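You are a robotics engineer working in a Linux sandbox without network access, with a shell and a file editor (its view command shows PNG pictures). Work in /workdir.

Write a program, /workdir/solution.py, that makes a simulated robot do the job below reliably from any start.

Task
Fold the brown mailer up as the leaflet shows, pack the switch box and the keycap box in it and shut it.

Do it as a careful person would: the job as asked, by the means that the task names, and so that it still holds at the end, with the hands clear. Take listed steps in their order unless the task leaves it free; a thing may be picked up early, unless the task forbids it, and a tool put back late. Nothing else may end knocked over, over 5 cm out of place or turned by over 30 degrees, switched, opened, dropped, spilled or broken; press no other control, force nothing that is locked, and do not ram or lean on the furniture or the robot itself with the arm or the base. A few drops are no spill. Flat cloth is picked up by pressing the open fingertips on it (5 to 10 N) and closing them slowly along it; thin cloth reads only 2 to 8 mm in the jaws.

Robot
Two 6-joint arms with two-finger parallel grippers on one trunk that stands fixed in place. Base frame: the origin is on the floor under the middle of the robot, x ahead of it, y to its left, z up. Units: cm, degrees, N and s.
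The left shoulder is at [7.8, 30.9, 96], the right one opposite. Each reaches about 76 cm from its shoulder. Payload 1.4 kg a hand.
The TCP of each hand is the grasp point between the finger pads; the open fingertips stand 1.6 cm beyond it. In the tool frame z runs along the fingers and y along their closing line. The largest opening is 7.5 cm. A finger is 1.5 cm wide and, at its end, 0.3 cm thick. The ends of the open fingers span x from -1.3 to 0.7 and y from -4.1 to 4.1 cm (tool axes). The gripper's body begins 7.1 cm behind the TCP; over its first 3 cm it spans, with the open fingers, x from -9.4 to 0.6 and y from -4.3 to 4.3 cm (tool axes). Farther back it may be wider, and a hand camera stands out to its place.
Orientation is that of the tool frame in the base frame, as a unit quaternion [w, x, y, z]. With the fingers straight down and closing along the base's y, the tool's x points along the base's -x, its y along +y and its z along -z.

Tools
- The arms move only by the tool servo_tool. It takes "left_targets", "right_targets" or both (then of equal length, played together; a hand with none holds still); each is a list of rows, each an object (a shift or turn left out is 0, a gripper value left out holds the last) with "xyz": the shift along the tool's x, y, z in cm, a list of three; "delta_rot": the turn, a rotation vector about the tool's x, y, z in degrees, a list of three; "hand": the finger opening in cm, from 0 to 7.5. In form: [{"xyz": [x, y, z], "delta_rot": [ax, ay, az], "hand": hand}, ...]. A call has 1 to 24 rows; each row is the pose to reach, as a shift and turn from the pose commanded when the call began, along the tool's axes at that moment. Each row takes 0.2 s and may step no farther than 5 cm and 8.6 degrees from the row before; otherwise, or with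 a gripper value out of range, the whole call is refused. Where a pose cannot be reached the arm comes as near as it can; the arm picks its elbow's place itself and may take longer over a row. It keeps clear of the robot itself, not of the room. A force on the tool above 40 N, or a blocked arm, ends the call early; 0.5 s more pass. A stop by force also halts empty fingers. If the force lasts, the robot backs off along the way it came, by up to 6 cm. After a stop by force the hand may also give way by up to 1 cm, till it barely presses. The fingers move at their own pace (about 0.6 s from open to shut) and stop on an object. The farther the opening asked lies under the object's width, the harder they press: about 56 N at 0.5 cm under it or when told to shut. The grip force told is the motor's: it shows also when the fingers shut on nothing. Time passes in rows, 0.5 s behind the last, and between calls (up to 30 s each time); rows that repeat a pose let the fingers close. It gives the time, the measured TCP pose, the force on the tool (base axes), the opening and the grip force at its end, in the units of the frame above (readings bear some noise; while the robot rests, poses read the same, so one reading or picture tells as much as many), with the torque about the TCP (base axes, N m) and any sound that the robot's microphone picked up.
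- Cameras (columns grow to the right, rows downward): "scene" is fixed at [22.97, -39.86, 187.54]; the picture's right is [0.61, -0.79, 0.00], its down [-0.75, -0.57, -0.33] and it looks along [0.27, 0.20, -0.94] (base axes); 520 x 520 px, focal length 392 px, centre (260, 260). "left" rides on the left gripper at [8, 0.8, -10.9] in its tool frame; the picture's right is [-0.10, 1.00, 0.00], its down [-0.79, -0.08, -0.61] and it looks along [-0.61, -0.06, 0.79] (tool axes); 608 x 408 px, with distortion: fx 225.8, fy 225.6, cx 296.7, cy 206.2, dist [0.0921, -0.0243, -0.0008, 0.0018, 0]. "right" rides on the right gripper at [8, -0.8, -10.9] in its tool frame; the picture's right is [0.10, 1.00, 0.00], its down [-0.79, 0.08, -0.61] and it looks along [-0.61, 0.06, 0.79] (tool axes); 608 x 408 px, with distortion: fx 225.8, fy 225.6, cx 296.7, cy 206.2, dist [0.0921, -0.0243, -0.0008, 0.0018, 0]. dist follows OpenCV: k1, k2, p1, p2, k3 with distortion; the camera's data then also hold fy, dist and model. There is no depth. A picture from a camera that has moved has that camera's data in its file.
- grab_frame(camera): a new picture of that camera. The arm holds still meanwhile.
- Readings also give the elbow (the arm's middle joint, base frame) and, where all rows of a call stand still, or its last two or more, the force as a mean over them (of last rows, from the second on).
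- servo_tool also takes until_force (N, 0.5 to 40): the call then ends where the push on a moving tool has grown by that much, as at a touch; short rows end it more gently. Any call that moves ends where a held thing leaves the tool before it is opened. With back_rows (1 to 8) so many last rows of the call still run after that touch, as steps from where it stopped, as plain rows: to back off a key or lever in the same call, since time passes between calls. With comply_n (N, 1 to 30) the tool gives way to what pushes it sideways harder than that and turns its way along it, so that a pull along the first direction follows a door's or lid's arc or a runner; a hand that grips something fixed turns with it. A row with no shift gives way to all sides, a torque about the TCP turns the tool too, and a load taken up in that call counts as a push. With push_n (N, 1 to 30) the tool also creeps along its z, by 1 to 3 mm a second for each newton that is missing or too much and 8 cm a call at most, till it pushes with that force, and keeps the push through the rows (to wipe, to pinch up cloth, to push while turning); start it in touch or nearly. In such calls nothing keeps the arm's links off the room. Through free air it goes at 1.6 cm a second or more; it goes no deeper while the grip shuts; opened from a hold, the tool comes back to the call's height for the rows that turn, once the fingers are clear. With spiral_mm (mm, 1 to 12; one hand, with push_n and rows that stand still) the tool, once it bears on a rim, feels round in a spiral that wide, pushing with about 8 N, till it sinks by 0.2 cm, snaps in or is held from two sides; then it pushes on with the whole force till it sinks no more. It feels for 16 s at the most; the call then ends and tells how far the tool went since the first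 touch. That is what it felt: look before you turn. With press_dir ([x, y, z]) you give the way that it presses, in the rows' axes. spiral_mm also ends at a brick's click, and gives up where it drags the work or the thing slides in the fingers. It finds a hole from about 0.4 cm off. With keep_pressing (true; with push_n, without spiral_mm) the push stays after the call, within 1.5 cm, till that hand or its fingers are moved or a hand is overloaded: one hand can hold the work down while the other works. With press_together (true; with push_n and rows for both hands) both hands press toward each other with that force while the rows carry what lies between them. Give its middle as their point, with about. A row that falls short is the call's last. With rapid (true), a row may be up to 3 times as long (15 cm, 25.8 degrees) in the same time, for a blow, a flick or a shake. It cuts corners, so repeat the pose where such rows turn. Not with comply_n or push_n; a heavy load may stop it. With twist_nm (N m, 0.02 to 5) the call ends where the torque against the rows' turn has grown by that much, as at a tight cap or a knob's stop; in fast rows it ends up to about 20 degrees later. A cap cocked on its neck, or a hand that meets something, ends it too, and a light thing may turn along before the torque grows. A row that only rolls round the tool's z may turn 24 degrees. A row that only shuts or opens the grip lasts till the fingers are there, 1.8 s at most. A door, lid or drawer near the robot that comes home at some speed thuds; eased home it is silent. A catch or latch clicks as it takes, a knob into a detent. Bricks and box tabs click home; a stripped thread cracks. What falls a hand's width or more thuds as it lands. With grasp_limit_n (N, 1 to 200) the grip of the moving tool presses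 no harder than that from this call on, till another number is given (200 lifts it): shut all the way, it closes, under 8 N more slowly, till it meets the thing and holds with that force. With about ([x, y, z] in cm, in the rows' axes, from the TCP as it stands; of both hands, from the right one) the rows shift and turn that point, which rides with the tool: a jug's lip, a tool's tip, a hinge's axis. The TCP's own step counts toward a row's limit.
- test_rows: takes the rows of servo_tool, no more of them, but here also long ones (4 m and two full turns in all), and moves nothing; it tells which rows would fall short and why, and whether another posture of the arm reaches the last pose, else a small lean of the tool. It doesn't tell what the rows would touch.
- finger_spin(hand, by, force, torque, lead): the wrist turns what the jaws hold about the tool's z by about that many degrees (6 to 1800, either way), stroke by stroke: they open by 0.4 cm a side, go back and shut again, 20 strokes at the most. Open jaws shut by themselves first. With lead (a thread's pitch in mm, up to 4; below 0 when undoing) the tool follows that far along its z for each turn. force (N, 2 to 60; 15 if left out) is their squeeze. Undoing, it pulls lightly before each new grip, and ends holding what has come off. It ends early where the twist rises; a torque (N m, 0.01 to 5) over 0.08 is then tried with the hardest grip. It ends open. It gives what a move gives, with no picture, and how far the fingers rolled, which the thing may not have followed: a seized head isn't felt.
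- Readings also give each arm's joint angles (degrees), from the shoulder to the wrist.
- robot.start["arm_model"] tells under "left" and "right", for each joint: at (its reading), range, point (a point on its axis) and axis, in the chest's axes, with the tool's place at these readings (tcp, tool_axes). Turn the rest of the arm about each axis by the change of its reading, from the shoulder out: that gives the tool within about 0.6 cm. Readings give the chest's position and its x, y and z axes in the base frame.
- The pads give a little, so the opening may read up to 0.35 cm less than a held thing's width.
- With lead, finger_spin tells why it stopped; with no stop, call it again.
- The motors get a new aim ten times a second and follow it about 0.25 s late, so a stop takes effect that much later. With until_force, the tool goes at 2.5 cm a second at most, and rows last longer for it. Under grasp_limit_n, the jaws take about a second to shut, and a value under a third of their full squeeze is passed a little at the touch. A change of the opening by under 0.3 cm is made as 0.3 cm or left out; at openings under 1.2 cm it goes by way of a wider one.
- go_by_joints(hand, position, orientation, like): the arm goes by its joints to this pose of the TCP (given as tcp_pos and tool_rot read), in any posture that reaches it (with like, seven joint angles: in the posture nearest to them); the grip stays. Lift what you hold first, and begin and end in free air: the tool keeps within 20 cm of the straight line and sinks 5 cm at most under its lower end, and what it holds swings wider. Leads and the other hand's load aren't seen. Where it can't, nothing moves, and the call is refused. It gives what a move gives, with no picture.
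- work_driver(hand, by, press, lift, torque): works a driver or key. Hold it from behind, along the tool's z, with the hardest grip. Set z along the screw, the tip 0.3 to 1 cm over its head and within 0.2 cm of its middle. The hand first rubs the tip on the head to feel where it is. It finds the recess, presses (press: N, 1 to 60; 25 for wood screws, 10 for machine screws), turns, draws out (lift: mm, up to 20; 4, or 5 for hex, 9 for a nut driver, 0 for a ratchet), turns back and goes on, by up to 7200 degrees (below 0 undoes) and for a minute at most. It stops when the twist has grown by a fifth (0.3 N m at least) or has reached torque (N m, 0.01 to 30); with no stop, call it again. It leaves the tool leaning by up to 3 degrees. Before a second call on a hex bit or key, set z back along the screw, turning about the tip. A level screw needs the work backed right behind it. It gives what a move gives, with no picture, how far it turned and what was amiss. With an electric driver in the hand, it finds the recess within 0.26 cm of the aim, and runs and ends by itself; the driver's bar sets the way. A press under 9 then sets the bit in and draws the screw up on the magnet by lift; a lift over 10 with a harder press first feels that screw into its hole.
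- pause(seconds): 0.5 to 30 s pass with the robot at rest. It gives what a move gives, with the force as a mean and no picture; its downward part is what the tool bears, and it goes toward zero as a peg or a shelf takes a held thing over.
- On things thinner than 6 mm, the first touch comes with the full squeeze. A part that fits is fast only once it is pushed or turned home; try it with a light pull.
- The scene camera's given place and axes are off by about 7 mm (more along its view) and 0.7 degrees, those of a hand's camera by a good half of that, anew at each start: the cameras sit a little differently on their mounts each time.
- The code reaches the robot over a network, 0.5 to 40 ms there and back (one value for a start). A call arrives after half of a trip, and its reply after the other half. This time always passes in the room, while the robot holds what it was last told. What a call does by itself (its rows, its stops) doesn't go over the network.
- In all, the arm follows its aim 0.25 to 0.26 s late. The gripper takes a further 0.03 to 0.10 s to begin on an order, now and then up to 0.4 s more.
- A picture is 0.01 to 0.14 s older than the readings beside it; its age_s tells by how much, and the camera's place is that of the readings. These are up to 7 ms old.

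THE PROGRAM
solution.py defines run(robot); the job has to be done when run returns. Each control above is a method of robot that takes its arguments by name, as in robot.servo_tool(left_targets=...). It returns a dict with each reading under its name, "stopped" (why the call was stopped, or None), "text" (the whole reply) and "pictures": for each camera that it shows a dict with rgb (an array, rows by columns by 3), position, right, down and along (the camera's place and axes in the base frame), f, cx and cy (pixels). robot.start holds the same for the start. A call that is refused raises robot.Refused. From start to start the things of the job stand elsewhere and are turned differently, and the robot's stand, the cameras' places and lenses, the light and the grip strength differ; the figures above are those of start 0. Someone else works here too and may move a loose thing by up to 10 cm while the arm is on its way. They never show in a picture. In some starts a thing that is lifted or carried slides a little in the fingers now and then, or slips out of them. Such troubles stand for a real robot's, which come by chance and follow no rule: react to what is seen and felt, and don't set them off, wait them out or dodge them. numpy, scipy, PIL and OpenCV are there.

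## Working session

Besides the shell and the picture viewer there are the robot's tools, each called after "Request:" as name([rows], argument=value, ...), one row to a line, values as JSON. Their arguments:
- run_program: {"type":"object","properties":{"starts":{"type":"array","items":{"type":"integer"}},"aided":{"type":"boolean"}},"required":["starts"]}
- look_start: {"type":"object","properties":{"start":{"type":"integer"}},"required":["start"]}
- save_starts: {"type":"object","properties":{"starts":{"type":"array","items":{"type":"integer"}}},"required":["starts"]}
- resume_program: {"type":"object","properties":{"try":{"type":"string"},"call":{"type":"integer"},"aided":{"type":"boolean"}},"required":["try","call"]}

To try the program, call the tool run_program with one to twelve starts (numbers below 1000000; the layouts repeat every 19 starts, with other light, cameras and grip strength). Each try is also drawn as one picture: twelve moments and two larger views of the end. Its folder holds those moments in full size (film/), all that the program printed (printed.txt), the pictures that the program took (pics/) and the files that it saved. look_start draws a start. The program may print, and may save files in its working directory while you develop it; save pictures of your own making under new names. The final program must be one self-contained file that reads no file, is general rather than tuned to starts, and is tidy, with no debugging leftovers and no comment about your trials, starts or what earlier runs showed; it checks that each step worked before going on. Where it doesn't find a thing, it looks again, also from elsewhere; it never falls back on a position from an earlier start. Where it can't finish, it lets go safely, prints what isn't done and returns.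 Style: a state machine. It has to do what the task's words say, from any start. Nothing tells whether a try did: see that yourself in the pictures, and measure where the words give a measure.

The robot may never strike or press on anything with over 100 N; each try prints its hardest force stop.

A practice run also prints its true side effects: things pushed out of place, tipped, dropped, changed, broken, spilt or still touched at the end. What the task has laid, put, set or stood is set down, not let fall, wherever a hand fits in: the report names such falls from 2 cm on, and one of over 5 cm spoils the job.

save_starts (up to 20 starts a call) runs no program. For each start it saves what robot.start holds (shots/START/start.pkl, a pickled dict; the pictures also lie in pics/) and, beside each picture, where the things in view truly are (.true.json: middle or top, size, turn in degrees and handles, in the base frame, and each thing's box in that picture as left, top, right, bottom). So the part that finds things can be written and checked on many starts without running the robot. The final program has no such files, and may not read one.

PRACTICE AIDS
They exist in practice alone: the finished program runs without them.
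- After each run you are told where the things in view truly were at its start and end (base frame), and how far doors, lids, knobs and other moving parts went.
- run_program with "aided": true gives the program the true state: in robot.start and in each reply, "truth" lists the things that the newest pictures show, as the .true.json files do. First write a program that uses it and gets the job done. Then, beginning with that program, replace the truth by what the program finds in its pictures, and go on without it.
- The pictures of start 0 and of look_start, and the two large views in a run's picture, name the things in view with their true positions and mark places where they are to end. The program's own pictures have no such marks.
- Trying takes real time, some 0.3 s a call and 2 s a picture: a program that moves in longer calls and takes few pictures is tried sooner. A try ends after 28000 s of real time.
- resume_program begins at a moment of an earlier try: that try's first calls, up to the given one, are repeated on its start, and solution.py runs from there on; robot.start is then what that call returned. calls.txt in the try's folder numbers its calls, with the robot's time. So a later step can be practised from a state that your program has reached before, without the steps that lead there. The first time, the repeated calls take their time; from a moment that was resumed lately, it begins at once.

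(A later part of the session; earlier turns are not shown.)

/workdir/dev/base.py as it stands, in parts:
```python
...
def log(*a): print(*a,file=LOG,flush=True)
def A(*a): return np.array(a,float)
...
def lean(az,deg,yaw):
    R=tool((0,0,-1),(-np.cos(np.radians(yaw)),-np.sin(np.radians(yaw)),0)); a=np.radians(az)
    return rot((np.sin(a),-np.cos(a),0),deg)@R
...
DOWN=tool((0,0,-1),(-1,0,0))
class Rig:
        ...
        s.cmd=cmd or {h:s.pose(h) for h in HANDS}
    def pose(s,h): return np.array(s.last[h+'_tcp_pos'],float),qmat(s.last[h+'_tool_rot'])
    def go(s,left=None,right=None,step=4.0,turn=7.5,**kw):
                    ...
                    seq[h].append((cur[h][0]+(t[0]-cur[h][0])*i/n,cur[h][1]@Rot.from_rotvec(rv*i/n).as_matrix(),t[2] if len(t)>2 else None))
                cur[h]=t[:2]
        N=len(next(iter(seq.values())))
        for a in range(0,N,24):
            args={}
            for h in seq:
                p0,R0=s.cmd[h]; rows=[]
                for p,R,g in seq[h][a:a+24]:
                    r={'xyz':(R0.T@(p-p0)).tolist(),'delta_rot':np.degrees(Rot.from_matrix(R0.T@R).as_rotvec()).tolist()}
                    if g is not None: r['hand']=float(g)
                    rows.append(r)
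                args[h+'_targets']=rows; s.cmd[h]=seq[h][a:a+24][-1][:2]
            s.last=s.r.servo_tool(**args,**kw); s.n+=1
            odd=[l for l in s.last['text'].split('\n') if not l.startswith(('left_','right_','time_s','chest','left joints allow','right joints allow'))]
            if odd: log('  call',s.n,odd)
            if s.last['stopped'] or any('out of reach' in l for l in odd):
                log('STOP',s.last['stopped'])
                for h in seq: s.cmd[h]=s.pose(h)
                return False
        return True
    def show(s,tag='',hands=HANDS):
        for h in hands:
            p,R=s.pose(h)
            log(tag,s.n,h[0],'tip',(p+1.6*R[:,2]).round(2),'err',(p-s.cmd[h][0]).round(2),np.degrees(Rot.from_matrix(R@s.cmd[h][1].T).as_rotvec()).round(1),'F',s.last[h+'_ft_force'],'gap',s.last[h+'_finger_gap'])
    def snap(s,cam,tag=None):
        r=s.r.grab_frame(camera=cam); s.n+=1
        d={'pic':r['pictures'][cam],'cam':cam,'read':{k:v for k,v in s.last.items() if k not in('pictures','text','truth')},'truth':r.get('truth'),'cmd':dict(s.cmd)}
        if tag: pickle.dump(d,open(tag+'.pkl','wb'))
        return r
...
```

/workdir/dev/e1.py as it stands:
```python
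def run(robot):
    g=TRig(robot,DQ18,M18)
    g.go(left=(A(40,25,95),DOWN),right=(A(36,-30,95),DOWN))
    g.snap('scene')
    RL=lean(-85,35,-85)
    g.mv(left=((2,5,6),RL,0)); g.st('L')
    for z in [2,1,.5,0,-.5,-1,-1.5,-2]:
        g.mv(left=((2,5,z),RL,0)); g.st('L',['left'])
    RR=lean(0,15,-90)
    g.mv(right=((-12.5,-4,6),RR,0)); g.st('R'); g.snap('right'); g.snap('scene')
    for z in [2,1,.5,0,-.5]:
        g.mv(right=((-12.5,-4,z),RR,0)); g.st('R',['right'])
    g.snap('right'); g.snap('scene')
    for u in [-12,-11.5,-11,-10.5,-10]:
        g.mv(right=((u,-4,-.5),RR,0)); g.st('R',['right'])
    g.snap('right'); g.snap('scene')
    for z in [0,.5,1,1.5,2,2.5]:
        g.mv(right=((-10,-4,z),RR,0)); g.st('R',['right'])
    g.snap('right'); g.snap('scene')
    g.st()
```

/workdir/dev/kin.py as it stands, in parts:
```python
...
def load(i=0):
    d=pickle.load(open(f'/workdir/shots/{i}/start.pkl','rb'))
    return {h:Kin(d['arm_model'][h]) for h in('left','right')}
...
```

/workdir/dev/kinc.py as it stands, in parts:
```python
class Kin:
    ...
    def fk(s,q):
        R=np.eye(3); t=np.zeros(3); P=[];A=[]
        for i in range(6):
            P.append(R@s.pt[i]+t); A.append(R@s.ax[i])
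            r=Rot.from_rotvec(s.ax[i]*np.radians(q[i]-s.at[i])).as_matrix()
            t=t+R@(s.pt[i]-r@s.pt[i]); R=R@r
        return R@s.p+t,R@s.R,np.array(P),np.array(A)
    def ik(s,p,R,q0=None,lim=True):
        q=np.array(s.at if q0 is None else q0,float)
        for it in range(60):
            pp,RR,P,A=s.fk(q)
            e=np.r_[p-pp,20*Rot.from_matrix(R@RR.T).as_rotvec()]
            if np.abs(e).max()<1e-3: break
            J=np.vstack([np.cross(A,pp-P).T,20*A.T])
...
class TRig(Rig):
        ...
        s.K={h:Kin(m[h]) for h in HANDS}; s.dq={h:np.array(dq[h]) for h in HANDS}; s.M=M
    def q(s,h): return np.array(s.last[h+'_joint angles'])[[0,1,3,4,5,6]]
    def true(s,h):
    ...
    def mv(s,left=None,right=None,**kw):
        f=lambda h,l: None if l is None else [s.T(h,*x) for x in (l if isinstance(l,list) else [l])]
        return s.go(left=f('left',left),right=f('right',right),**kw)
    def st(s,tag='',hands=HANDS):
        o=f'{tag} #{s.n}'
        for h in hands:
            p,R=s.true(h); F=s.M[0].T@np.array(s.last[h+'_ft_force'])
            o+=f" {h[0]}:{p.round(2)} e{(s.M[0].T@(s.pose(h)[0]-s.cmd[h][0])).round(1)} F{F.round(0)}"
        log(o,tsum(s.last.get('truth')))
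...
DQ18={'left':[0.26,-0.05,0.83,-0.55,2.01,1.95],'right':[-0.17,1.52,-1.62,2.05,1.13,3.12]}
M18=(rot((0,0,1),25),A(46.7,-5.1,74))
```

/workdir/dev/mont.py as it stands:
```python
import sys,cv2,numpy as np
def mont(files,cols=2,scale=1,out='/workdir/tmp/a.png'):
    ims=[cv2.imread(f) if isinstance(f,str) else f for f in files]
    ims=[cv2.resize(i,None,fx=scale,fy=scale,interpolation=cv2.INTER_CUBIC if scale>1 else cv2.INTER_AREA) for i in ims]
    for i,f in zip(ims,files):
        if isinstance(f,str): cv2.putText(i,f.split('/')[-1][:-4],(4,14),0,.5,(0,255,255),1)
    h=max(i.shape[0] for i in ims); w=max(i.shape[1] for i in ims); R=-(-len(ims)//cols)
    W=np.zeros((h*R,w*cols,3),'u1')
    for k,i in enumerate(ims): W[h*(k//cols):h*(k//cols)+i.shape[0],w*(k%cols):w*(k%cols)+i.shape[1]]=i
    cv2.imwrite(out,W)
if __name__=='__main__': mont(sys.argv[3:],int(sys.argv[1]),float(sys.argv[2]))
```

Request:
run_program(starts=[18], aided=true)

```text
start 18: the program crashed; ended at 2 s after 2 calls; force stops 0; side effects: none; picture: runs/004_start18/film.png
truly, at the start (base frame, cm): brown mailer middle [46.7, -5.1, 74.1], turned -65.0 degrees; switch box middle [43.2, 23.0, 74.8], turned 169.0 degrees; brown mailer inside top [47.1, -4.9, 74.3], turned -65.0 degrees; keycap box middle [44.4, -28.8, 74.8], turned -149.0 degrees; screen spray middle [44.0, 45.6, 79.5], turned -90.0 degrees; air blower middle [43.5, 52.3, 79.8], turned -90.0 degrees; red lens brush middle [43.0, 58.8, 78.8], turned -90.0 degrees; putty pot middle [52.5, 48.3, 76.9], turned -90.0 degrees; folded teal t-shirt middle [56.4, -52.6, 76.9], turned -89.0 degrees; lens fluid bottle middle [53.0, 55.3, 77.4], turned -90.0 degrees; folded black t-shirt middle [58.1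, -52.1, 74.9], turned -91.0 degrees; cleaning caddy middle [53.3, 52.8, 75.2], turned -90.0 degrees; brown mailer left inner wall middle [39.2, 11.3, 74.1], turned to -0.0 degrees (shut 90.0, open 0.0); brown mailer left wall top middle [40.5, 8.5, 74.1], turned to -0.0 degrees (shut 90.0, open 0.0); brown mailer right front ear middle [44.1, -18.2, 74.1], turned to -0.0 degrees (shut 90.0, open 0.0)
truly, at the end (base frame, cm): brown mailer middle [46.7, -5.1, 74.1], turned -65.0 degrees; switch box middle [43.2, 23.0, 74.8], turned 169.0 degrees; brown mailer inside top [47.1, -4.9, 74.3], turned -65.0 degrees; keycap box middle [44.4, -28.8, 74.8], turned -149.0 degrees; brown mailer left inner wall middle [39.2, 11.3, 74.1], turned to -0.0 degrees (shut 90.0, open 0.0); brown mailer right front ear middle [44.1, -18.2, 74.1], turned to -0.0 degrees (shut 90.0, open 0.0); screen spray middle [44.0, 45.6, 79.5], turned -90.0 degrees; brown mailer left wall top middle [40.5, 8.5, 74.1], turned to -0.0 degrees (shut 90.0, open 0.0); brown mailer left back ear middle [49.4, 7.9, 74.1], turned to 0.0 degrees (shut 90.0, open 0.0); brown mailer left outer wall middle [41.8, 5.6, 74.1], turned to -0.0 degrees (shut 90.0, open 0.0); brown mailer right inner wall middle [54.3, -21.6, 74.1], turned to -0.0 degrees (shut 90.0, open 0.0); brown mailer right wall top middle [53.0, -18.7, 74.1], turned to -0.0 degrees (shut 90.0, open 0.0); brown mailer right outer wall middle [51.7, -15.8, 74.1], turned to -0.0 degrees (shut 90.0, open 0.0); brown mailer front wall middle [39.5, -8.5, 74.1], turned to 0.0 degrees (shut 90.0, open 0.0); brown mailer left lid wing middle [57.1, 10.5, 74.1], turned to 0.0 degrees (shut 90.0, open 0.0); putty pot middle [52.5, 48.3, 76.9], turned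 -90.0 degrees
truly, parts that move: brown mailer left inner wall turns from 90 (shut) to 0 (open) degrees: -0 at the start, -0 to -0 on the way, -0 at the end; brown mailer left wall top turns from 90 (shut) to 0 (open) degrees: -0 at the start, -0 to -0 on the way, -0 at the end; brown mailer right front ear turns from 90 (shut) to 0 (open) degrees: -0 at the start, -0 to -0 on the way, -0 at the end; brown mailer left back ear turns from 90 (shut) to 0 (open) degrees: 0 at the start, 0 to 0 on the way, 0 at the end; brown mailer left outer wall turns from 90 (shut) to 0 (open) degrees: -0 at the start, -0 to -0 on the way, -0 at the end; brown mailer right inner wall turns from 90 (shut) to 0 (open) degrees: -0 at the start, -0 to -0 on the way, -0 at the end; brown mailer right wall top turns from 90 (shut) to 0 (open) degrees: -0 at the start, -0 to -0 on the way, -0 at the end; brown mailer right outer wall turns from 90 (shut) to 0 (open) degrees: -0 at the start, -0 to -0 on the way, -0 at the end
Traceback (most recent call last):
  File "solution.py", line 130, in run
    g.mv(left=((2,5,6),RL,0)); g.st('L')
    ~~~~^^^^^^^^^^^^^^^^^^^^^
  File "solution.py", line 115, in mv
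    return s.go(left=f('left',left),right=f('right',right),**kw)
                     ~^^^^^^^^^^^^^
  File "solution.py", line 114, in <lambda>
    f=lambda h,l: None if l is None else [s.T(h,*x) for x in (l if isinstance(l,list) else [l])]
                                          ~~~^^^^^^
  File "solution.py", line 110, in T
    q,e=s.K[h].ik(p,R,s.q(h))
    ^^^
TypeError: cannot unpack non-iterable NoneType object
```

```bash
cd /workdir; sed -i 's/^SHORT=/        return q,np.linalg.norm(e)\nSHORT=/' dev/kinc.py; sed -n 18,23p dev/kinc.py | cut -c1-100; cat dev/base.py dev/kinc.py dev/e1.py > solution.py
```

```text
            e=np.r_[p-pp,20*Rot.from_matrix(R@RR.T).as_rotvec()]
            if np.abs(e).max()<1e-3: break
            J=np.vstack([np.cross(A,pp-P).T,20*A.T])
        return q,np.linalg.norm(e)
SHORT={'front wall':'F','back wall':'B','lid':'Lid','tuck flap':'T','left outer wall':'Lo','left wal
def tsum(tr):
```

Request:
run_program(starts=[18], aided=true)

```text
start 18: the program ran to its end; ended at 22 s after 36 calls; force stops 0; side effects: none; picture: runs/005_start18/film.png
truly, at the start (base frame, cm): brown mailer middle [46.7, -5.1, 74.1], turned -65.0 degrees; switch box middle [43.2, 23.0, 74.8], turned 169.0 degrees; brown mailer inside top [47.1, -4.9, 74.3], turned -65.0 degrees; keycap box middle [44.4, -28.8, 74.8], turned -149.0 degrees; screen spray middle [44.0, 45.6, 79.5], turned -90.0 degrees; air blower middle [43.5, 52.3, 79.8], turned -90.0 degrees; red lens brush middle [43.0, 58.8, 78.8], turned -90.0 degrees; putty pot middle [52.5, 48.3, 76.9], turned -90.0 degrees; folded teal t-shirt middle [56.4, -52.6, 76.9], turned -89.0 degrees; lens fluid bottle middle [53.0, 55.3, 77.4], turned -90.0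 degrees; folded black t-shirt middle [58.1, -52.1, 74.9], turned -91.0 degrees; cleaning caddy middle [53.3, 52.8, 75.2], turned -90.0 degrees; brown mailer left inner wall middle [39.2, 11.3, 74.1], turned to -0.0 degrees (shut 90.0, open 0.0); brown mailer left wall top middle [40.5, 8.5, 74.1], turned to -0.0 degrees (shut 90.0, open 0.0); brown mailer right front ear middle [44.1, -18.2, 74.1], turned to -0.0 degrees (shut 90.0, open 0.0)
truly, at the end (base frame, cm): brown mailer middle [46.7, -5.1, 74.1], turned -65.0 degrees; switch box middle [43.2, 23.0, 74.8], turned 169.0 degrees; brown mailer inside top [47.1, -4.9, 74.3], turned -65.0 degrees; keycap box middle [44.4, -28.8, 74.8], turned -149.0 degrees; brown mailer right front ear middle [44.1, -18.2, 74.1], turned to -0.0 degrees (shut 90.0, open 0.0); brown mailer left inner wall middle [39.2, 11.3, 74.1], turned to -0.0 degrees (shut 90.0, open 0.0); brown mailer right inner wall middle [54.3, -21.6, 74.1], turned to -0.0 degrees (shut 90.0, open 0.0); brown mailer right wall top middle [53.0, -18.7, 74.1], turned to -0.0 degrees (shut 90.0, open 0.0); brown mailer left wall top middle [40.5, 8.5, 74.1], turned to -0.0 degrees (shut 90.0, open 0.0); brown mailer right outer wall middle [51.7, -15.8, 74.1], turned to -0.0 degrees (shut 90.0, open 0.0); brown mailer front wall middle [39.5, -8.5, 74.1], turned to 0.0 degrees (shut 90.0, open 0.0); brown mailer left outer wall middle [41.8, 5.6, 74.1], turned to -0.0 degrees (shut 90.0, open 0.0); brown mailer left back ear middle [49.4, 7.9, 74.1], turned to 0.0 degrees (shut 90.0, open 0.0); screen spray middle [44.0, 45.6, 79.5], turned -90.0 degrees; brown mailer left lid wing middle [57.1, 10.5, 74.1], turned to 0.0 degrees (shut 90.0, open 0.0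); brown mailer left front ear middle [35.1, 1.3, 74.1], turned to -0.0 degrees (shut 90.0, open 0.0)
truly, parts that move: brown mailer left inner wall turns from 90 (shut) to 0 (open) degrees: -0 at the start, -0 to -0 on the way, -0 at the end; brown mailer left wall top turns from 90 (shut) to 0 (open) degrees: -0 at the start, -0 to -0 on the way, -0 at the end; brown mailer right front ear turns from 90 (shut) to 0 (open) degrees: -0 at the start, -0 to -0 on the way, -0 at the end; brown mailer left back ear turns from 90 (shut) to 0 (open) degrees: 0 at the start, 0 to 0 on the way, 0 at the end; brown mailer left outer wall turns from 90 (shut) to 0 (open) degrees: -0 at the start, -0 to -0 on the way, -0 at the end; brown mailer right inner wall turns from 90 (shut) to 0 (open) degrees: -0 at the start, -0 to -0 on the way, -0 at the end; brown mailer right wall top turns from 90 (shut) to 0 (open) degrees: -0 at the start, -0 to -0 on the way, -0 at the end; brown mailer right outer wall turns from 90 (shut) to 0 (open) degrees: -0 at the start, -0 to -0 on the way, -0 at the end
```

```bash
cd /workdir; R=$(ls -d runs/* | tail -1); cut -c1-200 $R/log.txt; python3 dev/mont.py 3 1 $(ls $R/pics/*.png | grep -v 000_ | tail -6)
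```

```text
UNREACH left [45.9  1.1 81.3] [ 7. 25. 80. 74. 90.  7.] 36.98
L #3 l:[ 6.57 30.16 19.23] e[-0.1  0.  -0.3] F[ 1. -1.  1.] r:[-20.67 -17.8   19.49] e[-0.2  0.4  0.1] F[-3.  1. -1.] M[46.7, -5.1, 74.1] -65.0 t0 
UNREACH left [45.9  1.1 77.3] [ 7. 25. 80. 74. 88.  6.] 38.11
L #4 l:[ 6.46 29.97 19.32] e[-0.   0.1 -0.3] F[ 2. -3. -0.] M[46.7, -5.1, 74.1] -65.0 t0 
UNREACH left [45.9  1.1 76.3] [ 7. 25. 80. 74. 87.  4.] 38.23
L #5 l:[ 6.29 29.66 19.47] e[-0.1  0.  -0.2] F[ 2. -2. -0.] M[46.7, -5.1, 74.1] -65.0 t0 
UNREACH left [45.9  1.1 75.8] [ 7. 25. 80. 74. 85.  2.] 37.98
L #6 l:[ 6.05 29.38 19.53] e[-0.2  0.1 -0.3] F[-6.  3. -4.] M[46.7, -5.1, 74.1] -65.0 t0 
UNREACH left [45.9  1.1 75.3] [ 7. 25. 79. 75. 84.  1.] 37.82
L #7 l:[ 5.79 29.05 19.7 ] e[-0.2  0.  -0.3] F[-2.  0. -2.] M[46.7, -5.1, 74.1] -65.0 t0 
UNREACH left [45.9  1.1 74.8] [ 7. 25. 79. 75. 82. -0.] 37.72
L #8 l:[ 5.52 28.78 19.8 ] e[-0.2  0.  -0.3] F[-6.  3. -3.] M[46.7, -5.1, 74.1] -65.0 t0 
UNREACH left [45.9  1.1 74.3] [ 7. 25. 79. 75. 81. -2.] 37.62
L #9 l:[ 5.3  28.52 19.94] e[-0.2  0.  -0.3] F[-3.  2. -3.] M[46.7, -5.1, 74.1] -65.0 t0 
UNREACH left [45.9  1.1 73.8] [ 7. 25. 79. 76. 79. -4.] 37.54
L #10 l:[ 5.04 28.17 20.01] e[-0.2 -0.  -0.3] F[-6.  3. -2.] M[46.7, -5.1, 74.1] -65.0 t0 
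UNREACH left [45.9  1.1 73.3] [ 7. 25. 79. 76. 78. -5.] 37.39
L #11 l:[ 4.87 27.97 20.16] e[-0.1  0.1 -0.3] F[-5.  2. -3.] M[46.7, -5.1, 74.1] -65.0 t0 
UNREACH right [ 36.7 -14.2  81.5] [ 0. 15. 94. 70. 90.  0.] 31.17
R #12 l:[ 4.9  27.95 20.17] e[-0.1  0.1 -0.3] F[-2.  1. -2.] r:[-20.46 -17.64  19.21] e[-0.1  0.1 -0.3] F[ 3. -2.  1.] M[46.7, -5.1, 74.1] -65.0 t0 
UNREACH right [ 36.7 -14.2  77.5] [ 1. 14. 96. 68. 89. -2.] 33.46
R #15 r:[-20.28 -17.55  19.03] e[-0.1 -0.  -0.2] F[ 4. -1.  2.] M[46.7, -5.1, 74.1] -65.0 t0 
UNREACH right [ 36.7 -14.2  76.5] [ 1. 13. 98. 67. 88. -5.] 34.37
R #16 r:[-20.15 -17.44  18.88] e[-0.1 -0.  -0.2] F[-1. -0.  0.] M[46.7, -5.1, 74.1] -65.0 t0 
UNREACH right [ 36.7 -14.2  76. ] [ 1. 12. 99. 65. 88. -7.] 35.18
R #17 r:[-20.11 -17.55  18.71] e[-0.2 -0.2 -0.2] F[ 2. -1. -0.] M[46.7, -5.1, 74.1] -65.0 t0 
UNREACH right [ 36.7 -14.2  75.5] [  1.  11. 100.  63.  87. -10.] 36.02
R #18 r:[-19.99 -17.48  18.59] e[-0.1 -0.  -0.2] F[ 2. -2.  2.] M[46.7, -5.1, 74.1] -65.0 t0 
UNREACH right [ 36.7 -14.2  75. ] [  1.  10. 102.  62.  86. -12.] 36.82
R #19 r:[-19.93 -17.53  18.29] e[-0.2 -0.1 -0.3] F[ 3. -2.  0.] M[46.7, -5.1, 74.1] -65.0 t0 
UNREACH right [ 37.1 -14.   75. ] [  1.   9. 104.  60.  86. -15.] 37.48
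R #22 r:[-19.87 -17.59  17.99] e[-0.2 -0.1 -0.3] F[ 2. -1.  1.] M[46.7, -5.1, 74.1] -65.0 t0 
UNREACH right [ 37.6 -13.8  75. ] [  1.   8. 106.  58.  85. -18.] 38.14
R #23 r:[-19.71 -17.61  17.78] e[-0.2 -0.1 -0.2] F[ 4. -2.  1.] M[46.7, -5.1, 74.1] -65.0 t0 
UNREACH right [ 38.  -13.5  75. ] [  1.   7. 107.  56.  84. -21.] 38.95
R #24 r:[-19.55 -17.58  17.54] e[-0.2 -0.1 -0.3] F[ 2. -2. -2.] M[46.7, -5.1, 74.1] -65.0 t0 
UNREACH right [ 38.5 -13.3  75. ] [  1.   6. 109.  54.  83. -24.] 39.74
R #25 r:[-19.46 -17.64  17.42] e[-0.2 -0.1 -0.2] F[ 6. -3.  2.] M[46.7, -5.1, 74.1] -65.0 t0 
UNREACH right [ 39.  -13.1  75. ] [  1.   4. 110.  52.  83. -26.] 40.6
R #26 r:[-19.31 -17.68  17.19] e[-0.1 -0.2 -0.3] F[ 1. -1.  0.] M[46.7, -5.1, 74.1] -65.0 t0 
UNREACH right [ 39.  -13.1  75.5] [  1.   4. 112.  50.  83. -29.] 41.06
R #29 r:[-19.04 -17.77  17.05] e[-0.1 -0.2 -0.3] F[ 4. -3.  1.] M[46.7, -5.1, 74.1] -65.0 t0 
UNREACH right [ 39.  -13.1  76. ] [  1.   3. 114.  48.  82. -31.] 41.57
R #30 r:[-18.73 -17.87  16.94] e[-0.1 -0.2 -0.2] F[ 3. -2.  1.] M[46.7, -5.1, 74.1] -65.0 t0 
UNREACH right [ 39.  -13.1  76.5] [  1.   2. 115.  46.  82. -34.] 42.15
R #31 r:[-18.45 -17.95  16.85] e[-0.1 -0.2 -0.2] F[ 2. -1.  1.] M[46.7, -5.1, 74.1] -65.0 t0 
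UNREACH right [ 39.  -13.1  77. ] [  2.   1. 116.  45.  81. -37.] 42.75
R #32 r:[-18.15 -18.02  16.81] e[-0.1 -0.3 -0.2] F[ 4. -3.  2.] M[46.7, -5.1, 74.1] -65.0 t0 
UNREACH right [ 39.  -13.1  77.5] [  1.   1. 117.  43.  80. -39.] 43.42
R #33 r:[-17.85 -18.11  16.83] e[-0.1 -0.2 -0.1] F[ 4. -2.  1.] M[46.7, -5.1, 74.1] -65.0 t0 
UNREACH right [ 39.  -13.1  78. ] [  1.  -0. 118.  42.  79. -42.] 44.11
R #34 r:[-17.6  -18.18  16.72] e[-0.1 -0.2 -0.3] F[ 3. -1.  0.] M[46.7, -5.1, 74.1] -65.0 t0 
 #36 l:[ 4.94 27.92 20.19] e[-0.   0.1 -0.2] F[-3.  0. -2.] r:[-17.6  -18.18  16.72] e[-0.1 -0.2 -0.3] F[ 3. -1.  0.] M[46.7, -5.1, 74.1] -65.0 t0 
```

View /workdir/tmp/a.png

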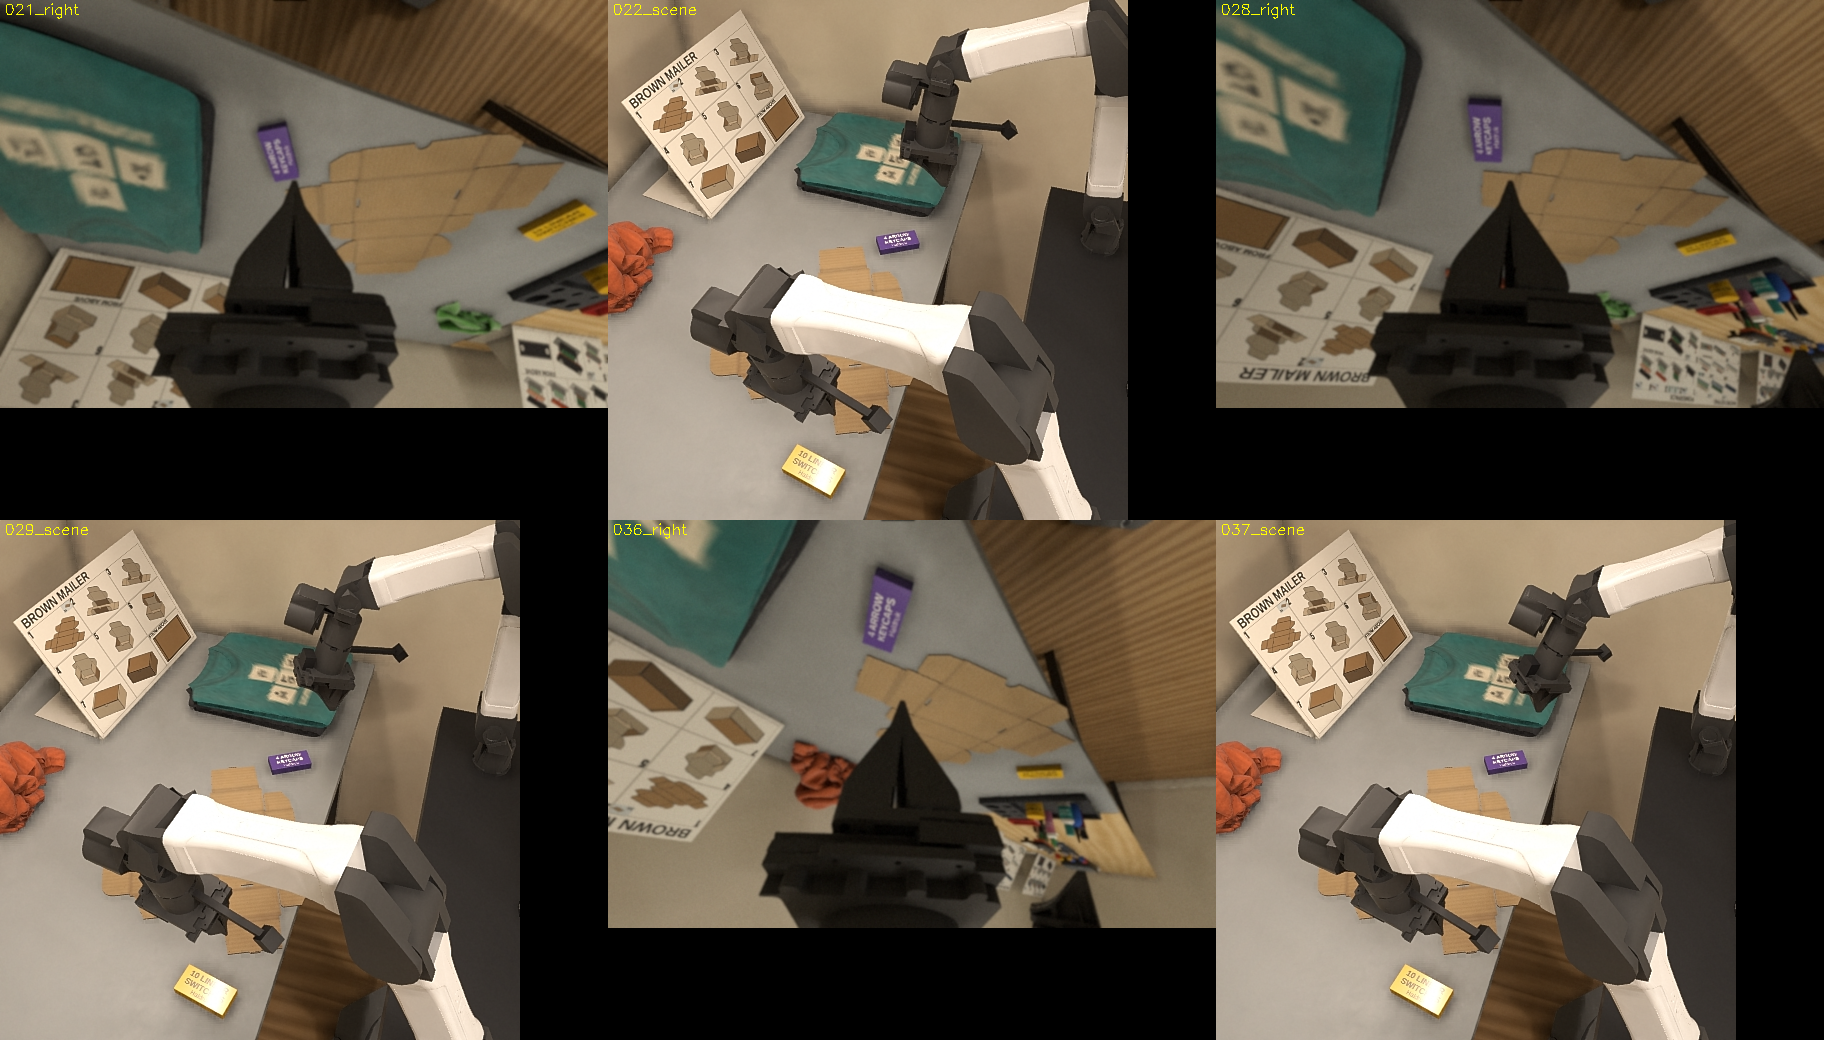

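```bash
cd /workdir; (sed -n '3,/return q,np.linalg.norm/p' dev/kin.py; sed -n '/^SHORT=/,$p' dev/kinc.py) > tmp/k.py; mv tmp/k.py dev/kinc.py
cat > dev/mock.py <<'E'
import sys,pickle,os,runpy,numpy as np
sys.path.insert(0,'/workdir/dev')
from kin import *
class Refused(Exception): pass
class Mock:
    Refused=Refused
    def __init__(s,i):
        s.start=pickle.load(open(f'/workdir/shots/{i}/start.pkl','rb')); s.K=load(i); s.q={h:s.K[h].at.copy() for h in s.K}; s.g={h:7.5 for h in s.K}
    def rep(s,text=''):
        d={'stopped':None,'text':text,'pictures':{},'time_s':0}
        for h in s.K:
            p,R,_,_=s.K[h].fk(s.q[h]); q=Rot.from_matrix(R).as_quat()
            d.update({h+'_tcp_pos':list(p),h+'_tool_rot':[q[3],*q[:3]],h+'_joint angles':list(np.insert(s.q[h],2,0)),h+'_ft_force':[0,0,0],h+'_torque':[0,0,0],h+'_finger_gap':s.g[h],h+'_grip_force':0})
        return d
    def servo_tool(s,**k):
        text=''
        for h in s.K:
            rows=k.get(h+'_targets')
            if not rows: continue
            assert len(rows)<=24
            p,R,_,_=s.K[h].fk(s.q[h])
            for r in rows:
                q,e=s.K[h].ik(p+R@r['xyz'],R@Rot.from_rotvec(np.radians(r['delta_rot'])).as_matrix(),s.q[h]); s.q[h]=q; s.g[h]=r.get('hand',s.g[h])
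                if e>.3: text=f'{h} hand out of reach {q.round(0)}'; break
        return s.rep(text)
    def pause(s,**k): return s.rep()
    def test_rows(s,**k): return s.rep('every row is in reach')
    def grab_frame(s,camera): return {'pictures':{camera:s.start['pictures'][camera]},'text':'taken'}
os.makedirs('/workdir/tmp/mock',exist_ok=True); os.chdir('/workdir/tmp/mock')
runpy.run_path('/workdir/solution.py')['run'](Mock(int(sys.argv[1])))
E
cat > dev/mk <<'E'
#!/bin/bash
cd /workdir; cat dev/base.py dev/kinc.py dev/$1.py > solution.py; python3 dev/mock.py ${2:-18} && grep -E "UNREACH|reach" tmp/mock/log.txt | head
E
cat > dev/see <<'E'
#!/bin/bash
cd /workdir; R=$(ls -d runs/* | tail -1); cut -c1-220 $R/log.txt | tail -${3:-60}; python3 dev/mont.py ${2:-3} ${4:-1} $(ls $R/pics/*.png | grep -v 000_ | tail -${1:-6})
E
chmod +x dev/mk dev/see; dev/mk e1
sed -i "s/s=f\"M{t\['centre'\]} {t\['yaw'\]} t{t\['tilt'\]} \"+s/s=f\"M{t['centre'][0]},{t['centre'][1]},{t['centre'][2]} {t['yaw']:.0f} t{t['tilt']} \"+s/" dev/kinc.py; dev/mk e1
```

```text
(no output)
```

Request:
run_program(starts=[18], aided=true)

```text
start 18: the program ran to its end; ended at 25 s after 36 calls; force stops 0; side effects: mailer is still touched; picture: runs/006_start18/film.png
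truly, at the start (base frame, cm): brown mailer middle [46.7, -5.1, 74.1], turned -65.0 degrees; switch box middle [43.2, 23.0, 74.8], turned 169.0 degrees; brown mailer inside top [47.1, -4.9, 74.3], turned -65.0 degrees; keycap box middle [44.4, -28.8, 74.8], turned -149.0 degrees; screen spray middle [44.0, 45.6, 79.5], turned -90.0 degrees; air blower middle [43.5, 52.3, 79.8], turned -90.0 degrees; red lens brush middle [43.0, 58.8, 78.8], turned -90.0 degrees; putty pot middle [52.5, 48.3, 76.9], turned -90.0 degrees; folded teal t-shirt middle [56.4, -52.6, 76.9], turned -89.0 degrees; lens fluid bottle middle [53.0, 55.3, 77.4], turned -90.0 degrees; folded black t-shirt middle [58.1, -52.1, 74.9], turned -91.0 degrees; cleaning caddy middle [53.3, 52.8, 75.2], turned -90.0 degrees; brown mailer left inner wall middle [39.2, 11.3, 74.1], turned to -0.0 degrees (shut 90.0, open 0.0); brown mailer left wall top middle [40.5, 8.5, 74.1], turned to -0.0 degrees (shut 90.0, open 0.0); brown mailer right front ear middle [44.1, -18.2, 74.1], turned to -0.0 degrees (shut 90.0, open 0.0)
truly, at the end (base frame, cm): brown mailer middle [47.2, -5.5, 74.1], turned -65.0 degrees; switch box middle [43.2, 23.0, 74.8], turned 169.0 degrees; brown mailer inside top [47.6, -5.4, 74.3], turned -65.0 degrees; keycap box middle [44.4, -28.8, 74.8], turned -149.0 degrees; brown mailer front wall middle [39.9, -8.9, 74.2], turned to 0.0 degrees (shut 90.0, open 0.0); brown mailer left outer wall middle [42.3, 5.1, 74.1], turned to 0.0 degrees (shut 90.0, open 0.0); brown mailer left back ear middle [49.9, 7.5, 74.2], turned to 0.0 degrees (shut 90.0, open 0.0); brown mailer back wall middle [54.5, -2.2, 74.1], turned to 0.0 degrees (shut 90.0, open 0.0); brown mailer right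 front ear middle [44.5, -18.6, 74.2], turned to 0.0 degrees (shut 90.0, open 0.0); brown mailer left wall top middle [40.9, 8.1, 74.2], turned to -0.0 degrees (shut 90.0, open 0.0); brown mailer left front ear middle [35.5, 0.9, 74.2], turned to 0.0 degrees (shut 90.0, open 0.0); brown mailer left inner wall middle [39.6, 10.9, 74.2], turned to -0.0 degrees (shut 90.0, open 0.0); brown mailer right outer wall middle [52.1, -16.2, 74.2], turned to 0.0 degrees (shut 90.0, open 0.0); brown mailer left lid wing middle [57.6, 10.1, 74.2], turned to 0.0 degrees (shut 90.0, open 0.0); brown mailer lid middle [61.7, 1.1, 74.2], turned to -0.0 degrees (shut 90.0, open 0.0); brown mailer right wall top middle [53.5, -19.1, 74.2], turned to -0.0 degrees (shut 90.0, open 0.0)
truly, parts that move: brown mailer left inner wall turns from 90 (shut) to 0 (open) degrees: -0 at the start, -0 to -0 on the way, -0 at the end; brown mailer left wall top turns from 90 (shut) to 0 (open) degrees: -0 at the start, -0 to -0 on the way, -0 at the end; brown mailer right front ear turns from 90 (shut) to 0 (open) degrees: -0 at the start, -0 to -0 on the way, 0 at the end; brown mailer left back ear turns from 90 (shut) to 0 (open) degrees: 0 at the start, 0 to 0 on the way, 0 at the end; brown mailer left outer wall turns from 90 (shut) to 0 (open) degrees: -0 at the start, -0 to -0 on the way, 0 at the end; brown mailer right inner wall turns from 90 (shut) to 0 (open) degrees: -0 at the start, -0 to -0 on the way, -0 at the end; brown mailer right wall top turns from 90 (shut) to 0 (open) degrees: -0 at the start, -0 to -0 on the way, -0 at the end; brown mailer right outer wall turns from 90 (shut) to 0 (open) degrees: -0 at the start, -0 to -0 on the way, 0 at the end
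```

```bash
cd /workdir; dev/see 6
```

```text
L #3 l:[2.33 5.51 6.26] e[0.3 0.5 0.3] F[-1. -0.  1.] r:[-20.6  -17.84  19.5 ] e[-0.1  0.3  0.1] F[-3.  1. -1.] M46.7,-5.1,74.1 -65 t0 
L #4 l:[2.41 5.09 2.93] e[0.4 0.1 0.9] F[ 0. -0.  2.] M46.7,-5.1,74.1 -65 t0 
L #5 l:[2.39 5.09 1.76] e[0.4 0.1 0.8] F[1. 0. 2.] M46.7,-5.1,74.1 -65 t0 
L #6 l:[2.42 5.   1.33] e[0.4 0.  0.8] F[-2.  3.  3.] M46.7,-5.1,74.1 -65 t0 
L #7 l:[2.4  4.91 0.91] e[ 0.4 -0.1  0.9] F[0. 0. 1.] M46.7,-5.1,74.1 -65 t0 
L #8 l:[2.35 4.95 0.39] e[ 0.3 -0.   0.9] F[-2.  4.  3.] M46.7,-5.1,74.1 -65 t0 
L #9 l:[2.46 4.79 0.37] e[ 0.4 -0.2  1.4] F[-1.  3.  5.] M46.8,-5.2,74.1 -65 t0 
L #10 l:[2.51 4.64 0.34] e[ 0.5 -0.3  1.8] F[-3.  5.  6.] M47.0,-5.3,74.1 -65 t0 
L #11 l:[2.64 4.37 0.34] e[ 0.6 -0.6  2.3] F[-3.  5.  7.] M47.1,-5.5,74.1 -65 t0 
R #12 l:[2.64 4.36 0.34] e[ 0.6 -0.6  2.3] F[-3.  5.  7.] r:[-12.26  -3.97   6.36] e[0.2 0.  0.4] F[-2. -1.  2.] M47.2,-5.5,74.1 -65 t0 
R #15 r:[-12.4   -3.91   2.28] e[0.1 0.1 0.3] F[ 0. -0.  2.] M47.2,-5.5,74.1 -65 t0 
R #16 r:[-12.34  -3.89   1.37] e[0.1 0.1 0.4] F[-1. -0.  0.] M47.2,-5.5,74.1 -65 t0 
R #17 r:[-12.41  -3.94   0.85] e[0.1 0.  0.3] F[-1. -1.  2.] M47.2,-5.5,74.1 -65 t0 
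R #18 r:[-12.37  -3.96   0.35] e[0.1 0.  0.3] F[0. 0. 3.] M47.2,-5.5,74.1 -65 t0 
R #19 r:[-12.38  -3.94  -0.23] e[0.1 0.  0.3] F[ 0. -1.  3.] M47.2,-5.5,74.1 -65 t0 
R #22 r:[-12.25  -3.99  -0.28] e[-0.3 -0.   0.2] F[-7. -0.  5.] M47.2,-5.5,74.1 -65 t0 
R #23 r:[-12.25  -3.95  -0.27] e[-0.7  0.   0.2] F[-5.  0.  5.] M47.2,-5.5,74.1 -65 t0 
R #24 r:[-12.23  -3.92  -0.28] e[-1.2  0.1  0.2] F[-7. -1.  6.] M47.2,-5.5,74.1 -65 t0 
R #25 r:[-12.21  -3.91  -0.29] e[-1.6  0.1  0.2] F[-9. -1.  9.] M47.2,-5.5,74.1 -65 t0 
R #26 r:[-12.19  -3.91  -0.29] e[-2.1  0.1  0.2] F[-9. -2. 10.] M47.2,-5.5,74.1 -65 t0 
R #29 r:[-10.56  -4.08   0.19] e[-0.5 -0.1  0.2] F[-4. -0.  3.] M47.2,-5.5,74.1 -65 t0 
R #30 r:[-10.22  -4.01   0.34] e[-0.2 -0.  -0.2] F[-2. -0.  0.] M47.2,-5.5,74.1 -65 t0 
R #31 r:[-10.49  -3.97   0.3 ] e[-0.5  0.  -0.7] F[-0. -1. -3.] M47.2,-5.5,74.1 -65 t0 
R #32 r:[-10.4   -3.99   0.81] e[-0.4 -0.  -0.7] F[-1.  0. -3.] M47.2,-5.5,74.1 -65 t0 
R #33 r:[-10.41  -4.01   1.35] e[-0.4 -0.  -0.6] F[ 0.  0. -3.] M47.2,-5.5,74.1 -65 t0 
R #34 r:[-10.38  -4.04   1.88] e[-0.4 -0.1 -0.6] F[ 0. -0. -3.] M47.2,-5.5,74.1 -65 t0 
 #36 l:[2.67 4.31 0.31] e[ 0.6 -0.6  2.3] F[-2.  5.  8.] r:[-10.38  -4.04   1.88] e[-0.4 -0.1 -0.6] F[ 0. -0. -3.] M47.2,-5.5,74.1 -65 t0 
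```

View /workdir/tmp/a.png

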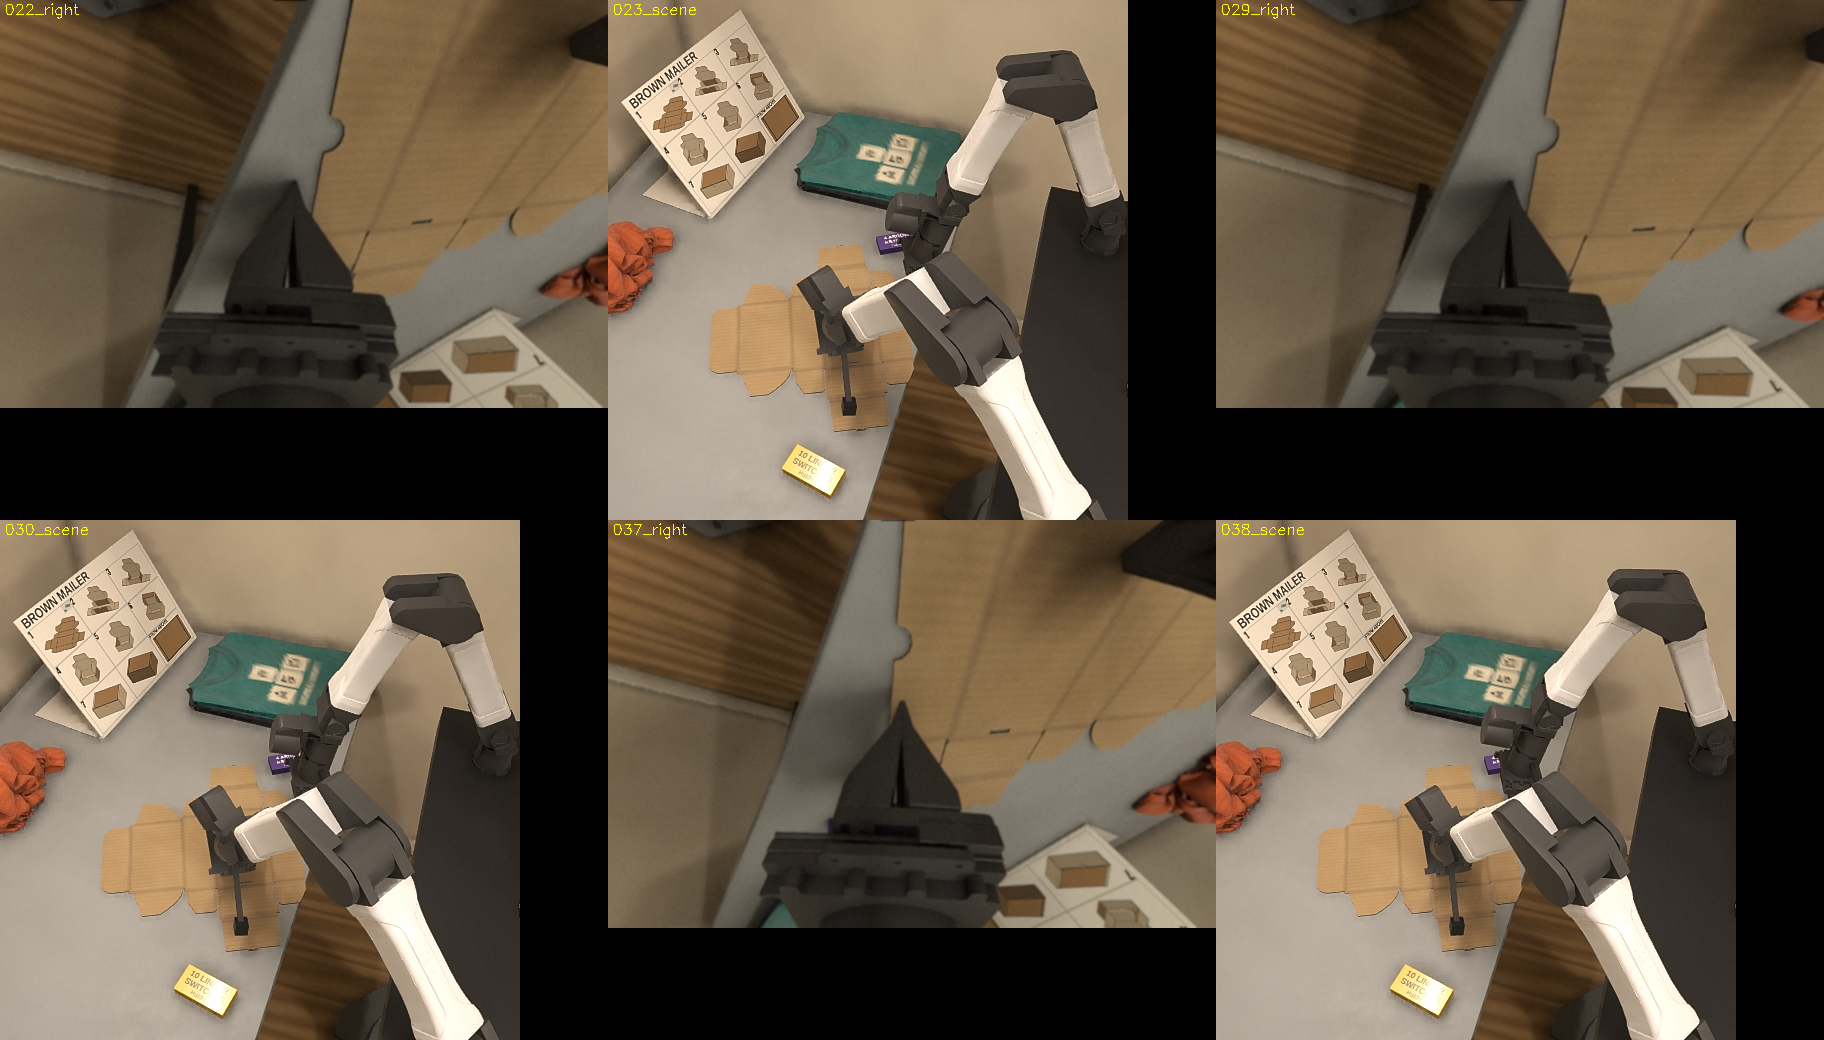

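```bash
cd /workdir; cat > dev/e1.py <<'E'
def run(robot):
    g=TRig(robot,DQ18,M18)
    g.go(left=(A(40,25,95),DOWN),right=(A(36,-30,95),DOWN))
    RL=lean(-85,35,-85)
    RR=lean(0,15,-90)
    g.mv(left=((2,5,6),RL,0),right=((-12,-4,6),RR,0))
    g.mv(left=((1.6,5.3,-2),RL,0),right=((-12,-4,-1),RR,0),step=1.5); g.st('R'); g.snap('right')
    for u in [1,0,-1,-2]:
        g.mv(left=((u,5.3,-2),RL,0)); g.st('L')
    g.snap('right')
    for u,z in [(-11.3,-1),(-11,-.5),(-11,0),(-11,.5),(-11,1),(-11,1.5),(-11,2)]:
        g.mv(right=((u,-4,z),RR,0)); g.st('R')
        if z in(.5,1,2): g.snap('right')
    g.snap('left')
    g.st()
E
dev/mk e1
```

```text
(no output)
```

Request:
run_program(starts=[18], aided=true)

```text
start 18: the program ran to its end; ended at 15 s after 20 calls; force stops 1, the hardest at 40 N; side effects: mailer is still touched; picture: runs/007_start18/film.png
truly, at the start (base frame, cm): brown mailer middle [46.7, -5.1, 74.1], turned -65.0 degrees; switch box middle [43.2, 23.0, 74.8], turned 169.0 degrees; brown mailer inside top [47.1, -4.9, 74.3], turned -65.0 degrees; keycap box middle [44.4, -28.8, 74.8], turned -149.0 degrees; screen spray middle [44.0, 45.6, 79.5], turned -90.0 degrees; air blower middle [43.5, 52.3, 79.8], turned -90.0 degrees; red lens brush middle [43.0, 58.8, 78.8], turned -90.0 degrees; putty pot middle [52.5, 48.3, 76.9], turned -90.0 degrees; folded teal t-shirt middle [56.4, -52.6, 76.9], turned -89.0 degrees; lens fluid bottle middle [53.0, 55.3, 77.4], turned -90.0 degrees; folded black t-shirt middle [58.1, -52.1, 74.9], turned -91.0 degrees; cleaning caddy middle [53.3, 52.8, 75.2], turned -90.0 degrees; brown mailer left inner wall middle [39.2, 11.3, 74.1], turned to -0.0 degrees (shut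 90.0, open 0.0); brown mailer left wall top middle [40.5, 8.5, 74.1], turned to -0.0 degrees (shut 90.0, open 0.0); brown mailer right front ear middle [44.1, -18.2, 74.1], turned to -0.0 degrees (shut 90.0, open 0.0)
truly, at the end (base frame, cm): brown mailer middle [46.7, -6.5, 74.1], turned -63.0 degrees; switch box middle [43.2, 23.0, 74.8], turned 169.0 degrees; brown mailer inside top [47.1, -6.4, 74.3], turned -63.0 degrees; keycap box middle [44.4, -28.8, 74.8], turned -149.0 degrees; brown mailer front wall middle [39.6, -10.1, 74.2], turned to 0.1 degrees (shut 90.0, open 0.0); brown mailer left outer wall middle [41.5, 4.0, 74.2], turned to 0.0 degrees (shut 90.0, open 0.0); brown mailer left back ear middle [49.0, 6.6, 74.2], turned to 0.1 degrees (shut 90.0, open 0.0); brown mailer back wall middle [54.0, -2.9, 74.1], turned to 0.0 degrees (shut 90.0, open 0.0); brown mailer left wall top middle [40.1, 6.9, 74.2], turned to 0.0 degrees (shut 90.0, open 0.0); brown mailer right front ear middle [44.5, -19.7, 74.2], turned to 0.0 degrees (shut 90.0, open 0.0); brown mailer left front ear middle [34.9, -0.5, 74.2], turned to 0.0 degrees (shut 90.0, open 0.0); brown mailer left inner wall middle [38.7, 9.7, 74.2], turned to -0.0 degrees (shut 90.0, open 0.0); brown mailer left lid wing middle [56.7, 9.4, 74.2], turned to 0.0 degrees (shut 90.0, open 0.0); brown mailer right outer wall middle [52.0, -17.0, 74.2], turned to 0.1 degrees (shut 90.0, open 0.0); brown mailer lid middle [61.0, 0.6, 74.2], turned to 0.0 degrees (shut 90.0, open 0.0); brown mailer right wall top middle [53.4, -19.9, 74.2], turned to 0.0 degrees (shut 90.0, open 0.0)
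truly, parts that move: brown mailer left inner wall turns from 90 (shut) to 0 (open) degrees: -0 at the start, -0 to -0 on the way, -0 at the end; brown mailer left wall top turns from 90 (shut) to 0 (open) degrees: -0 at the start, -0 to -0 on the way, 0 at the end; brown mailer right front ear turns from 90 (shut) to 0 (open) degrees: -0 at the start, -0 to -0 on the way, 0 at the end; brown mailer left back ear turns from 90 (shut) to 0 (open) degrees: 0 at the start, 0 to 0.1 on the way, 0.1 at the end; brown mailer left outer wall turns from 90 (shut) to 0 (open) degrees: -0 at the start, -0 to -0 on the way, 0 at the end; brown mailer right inner wall turns from 90 (shut) to 0 (open) degrees: -0 at the start, -0 to -0 on the way, -0 at the end; brown mailer right wall top turns from 90 (shut) to 0 (open) degrees: -0 at the start, -0 to -0 on the way, 0 at the end; brown mailer right outer wall turns from 90 (shut) to 0 (open) degrees: -0 at the start, -0 to 0.1 on the way, 0.1 at the end
```

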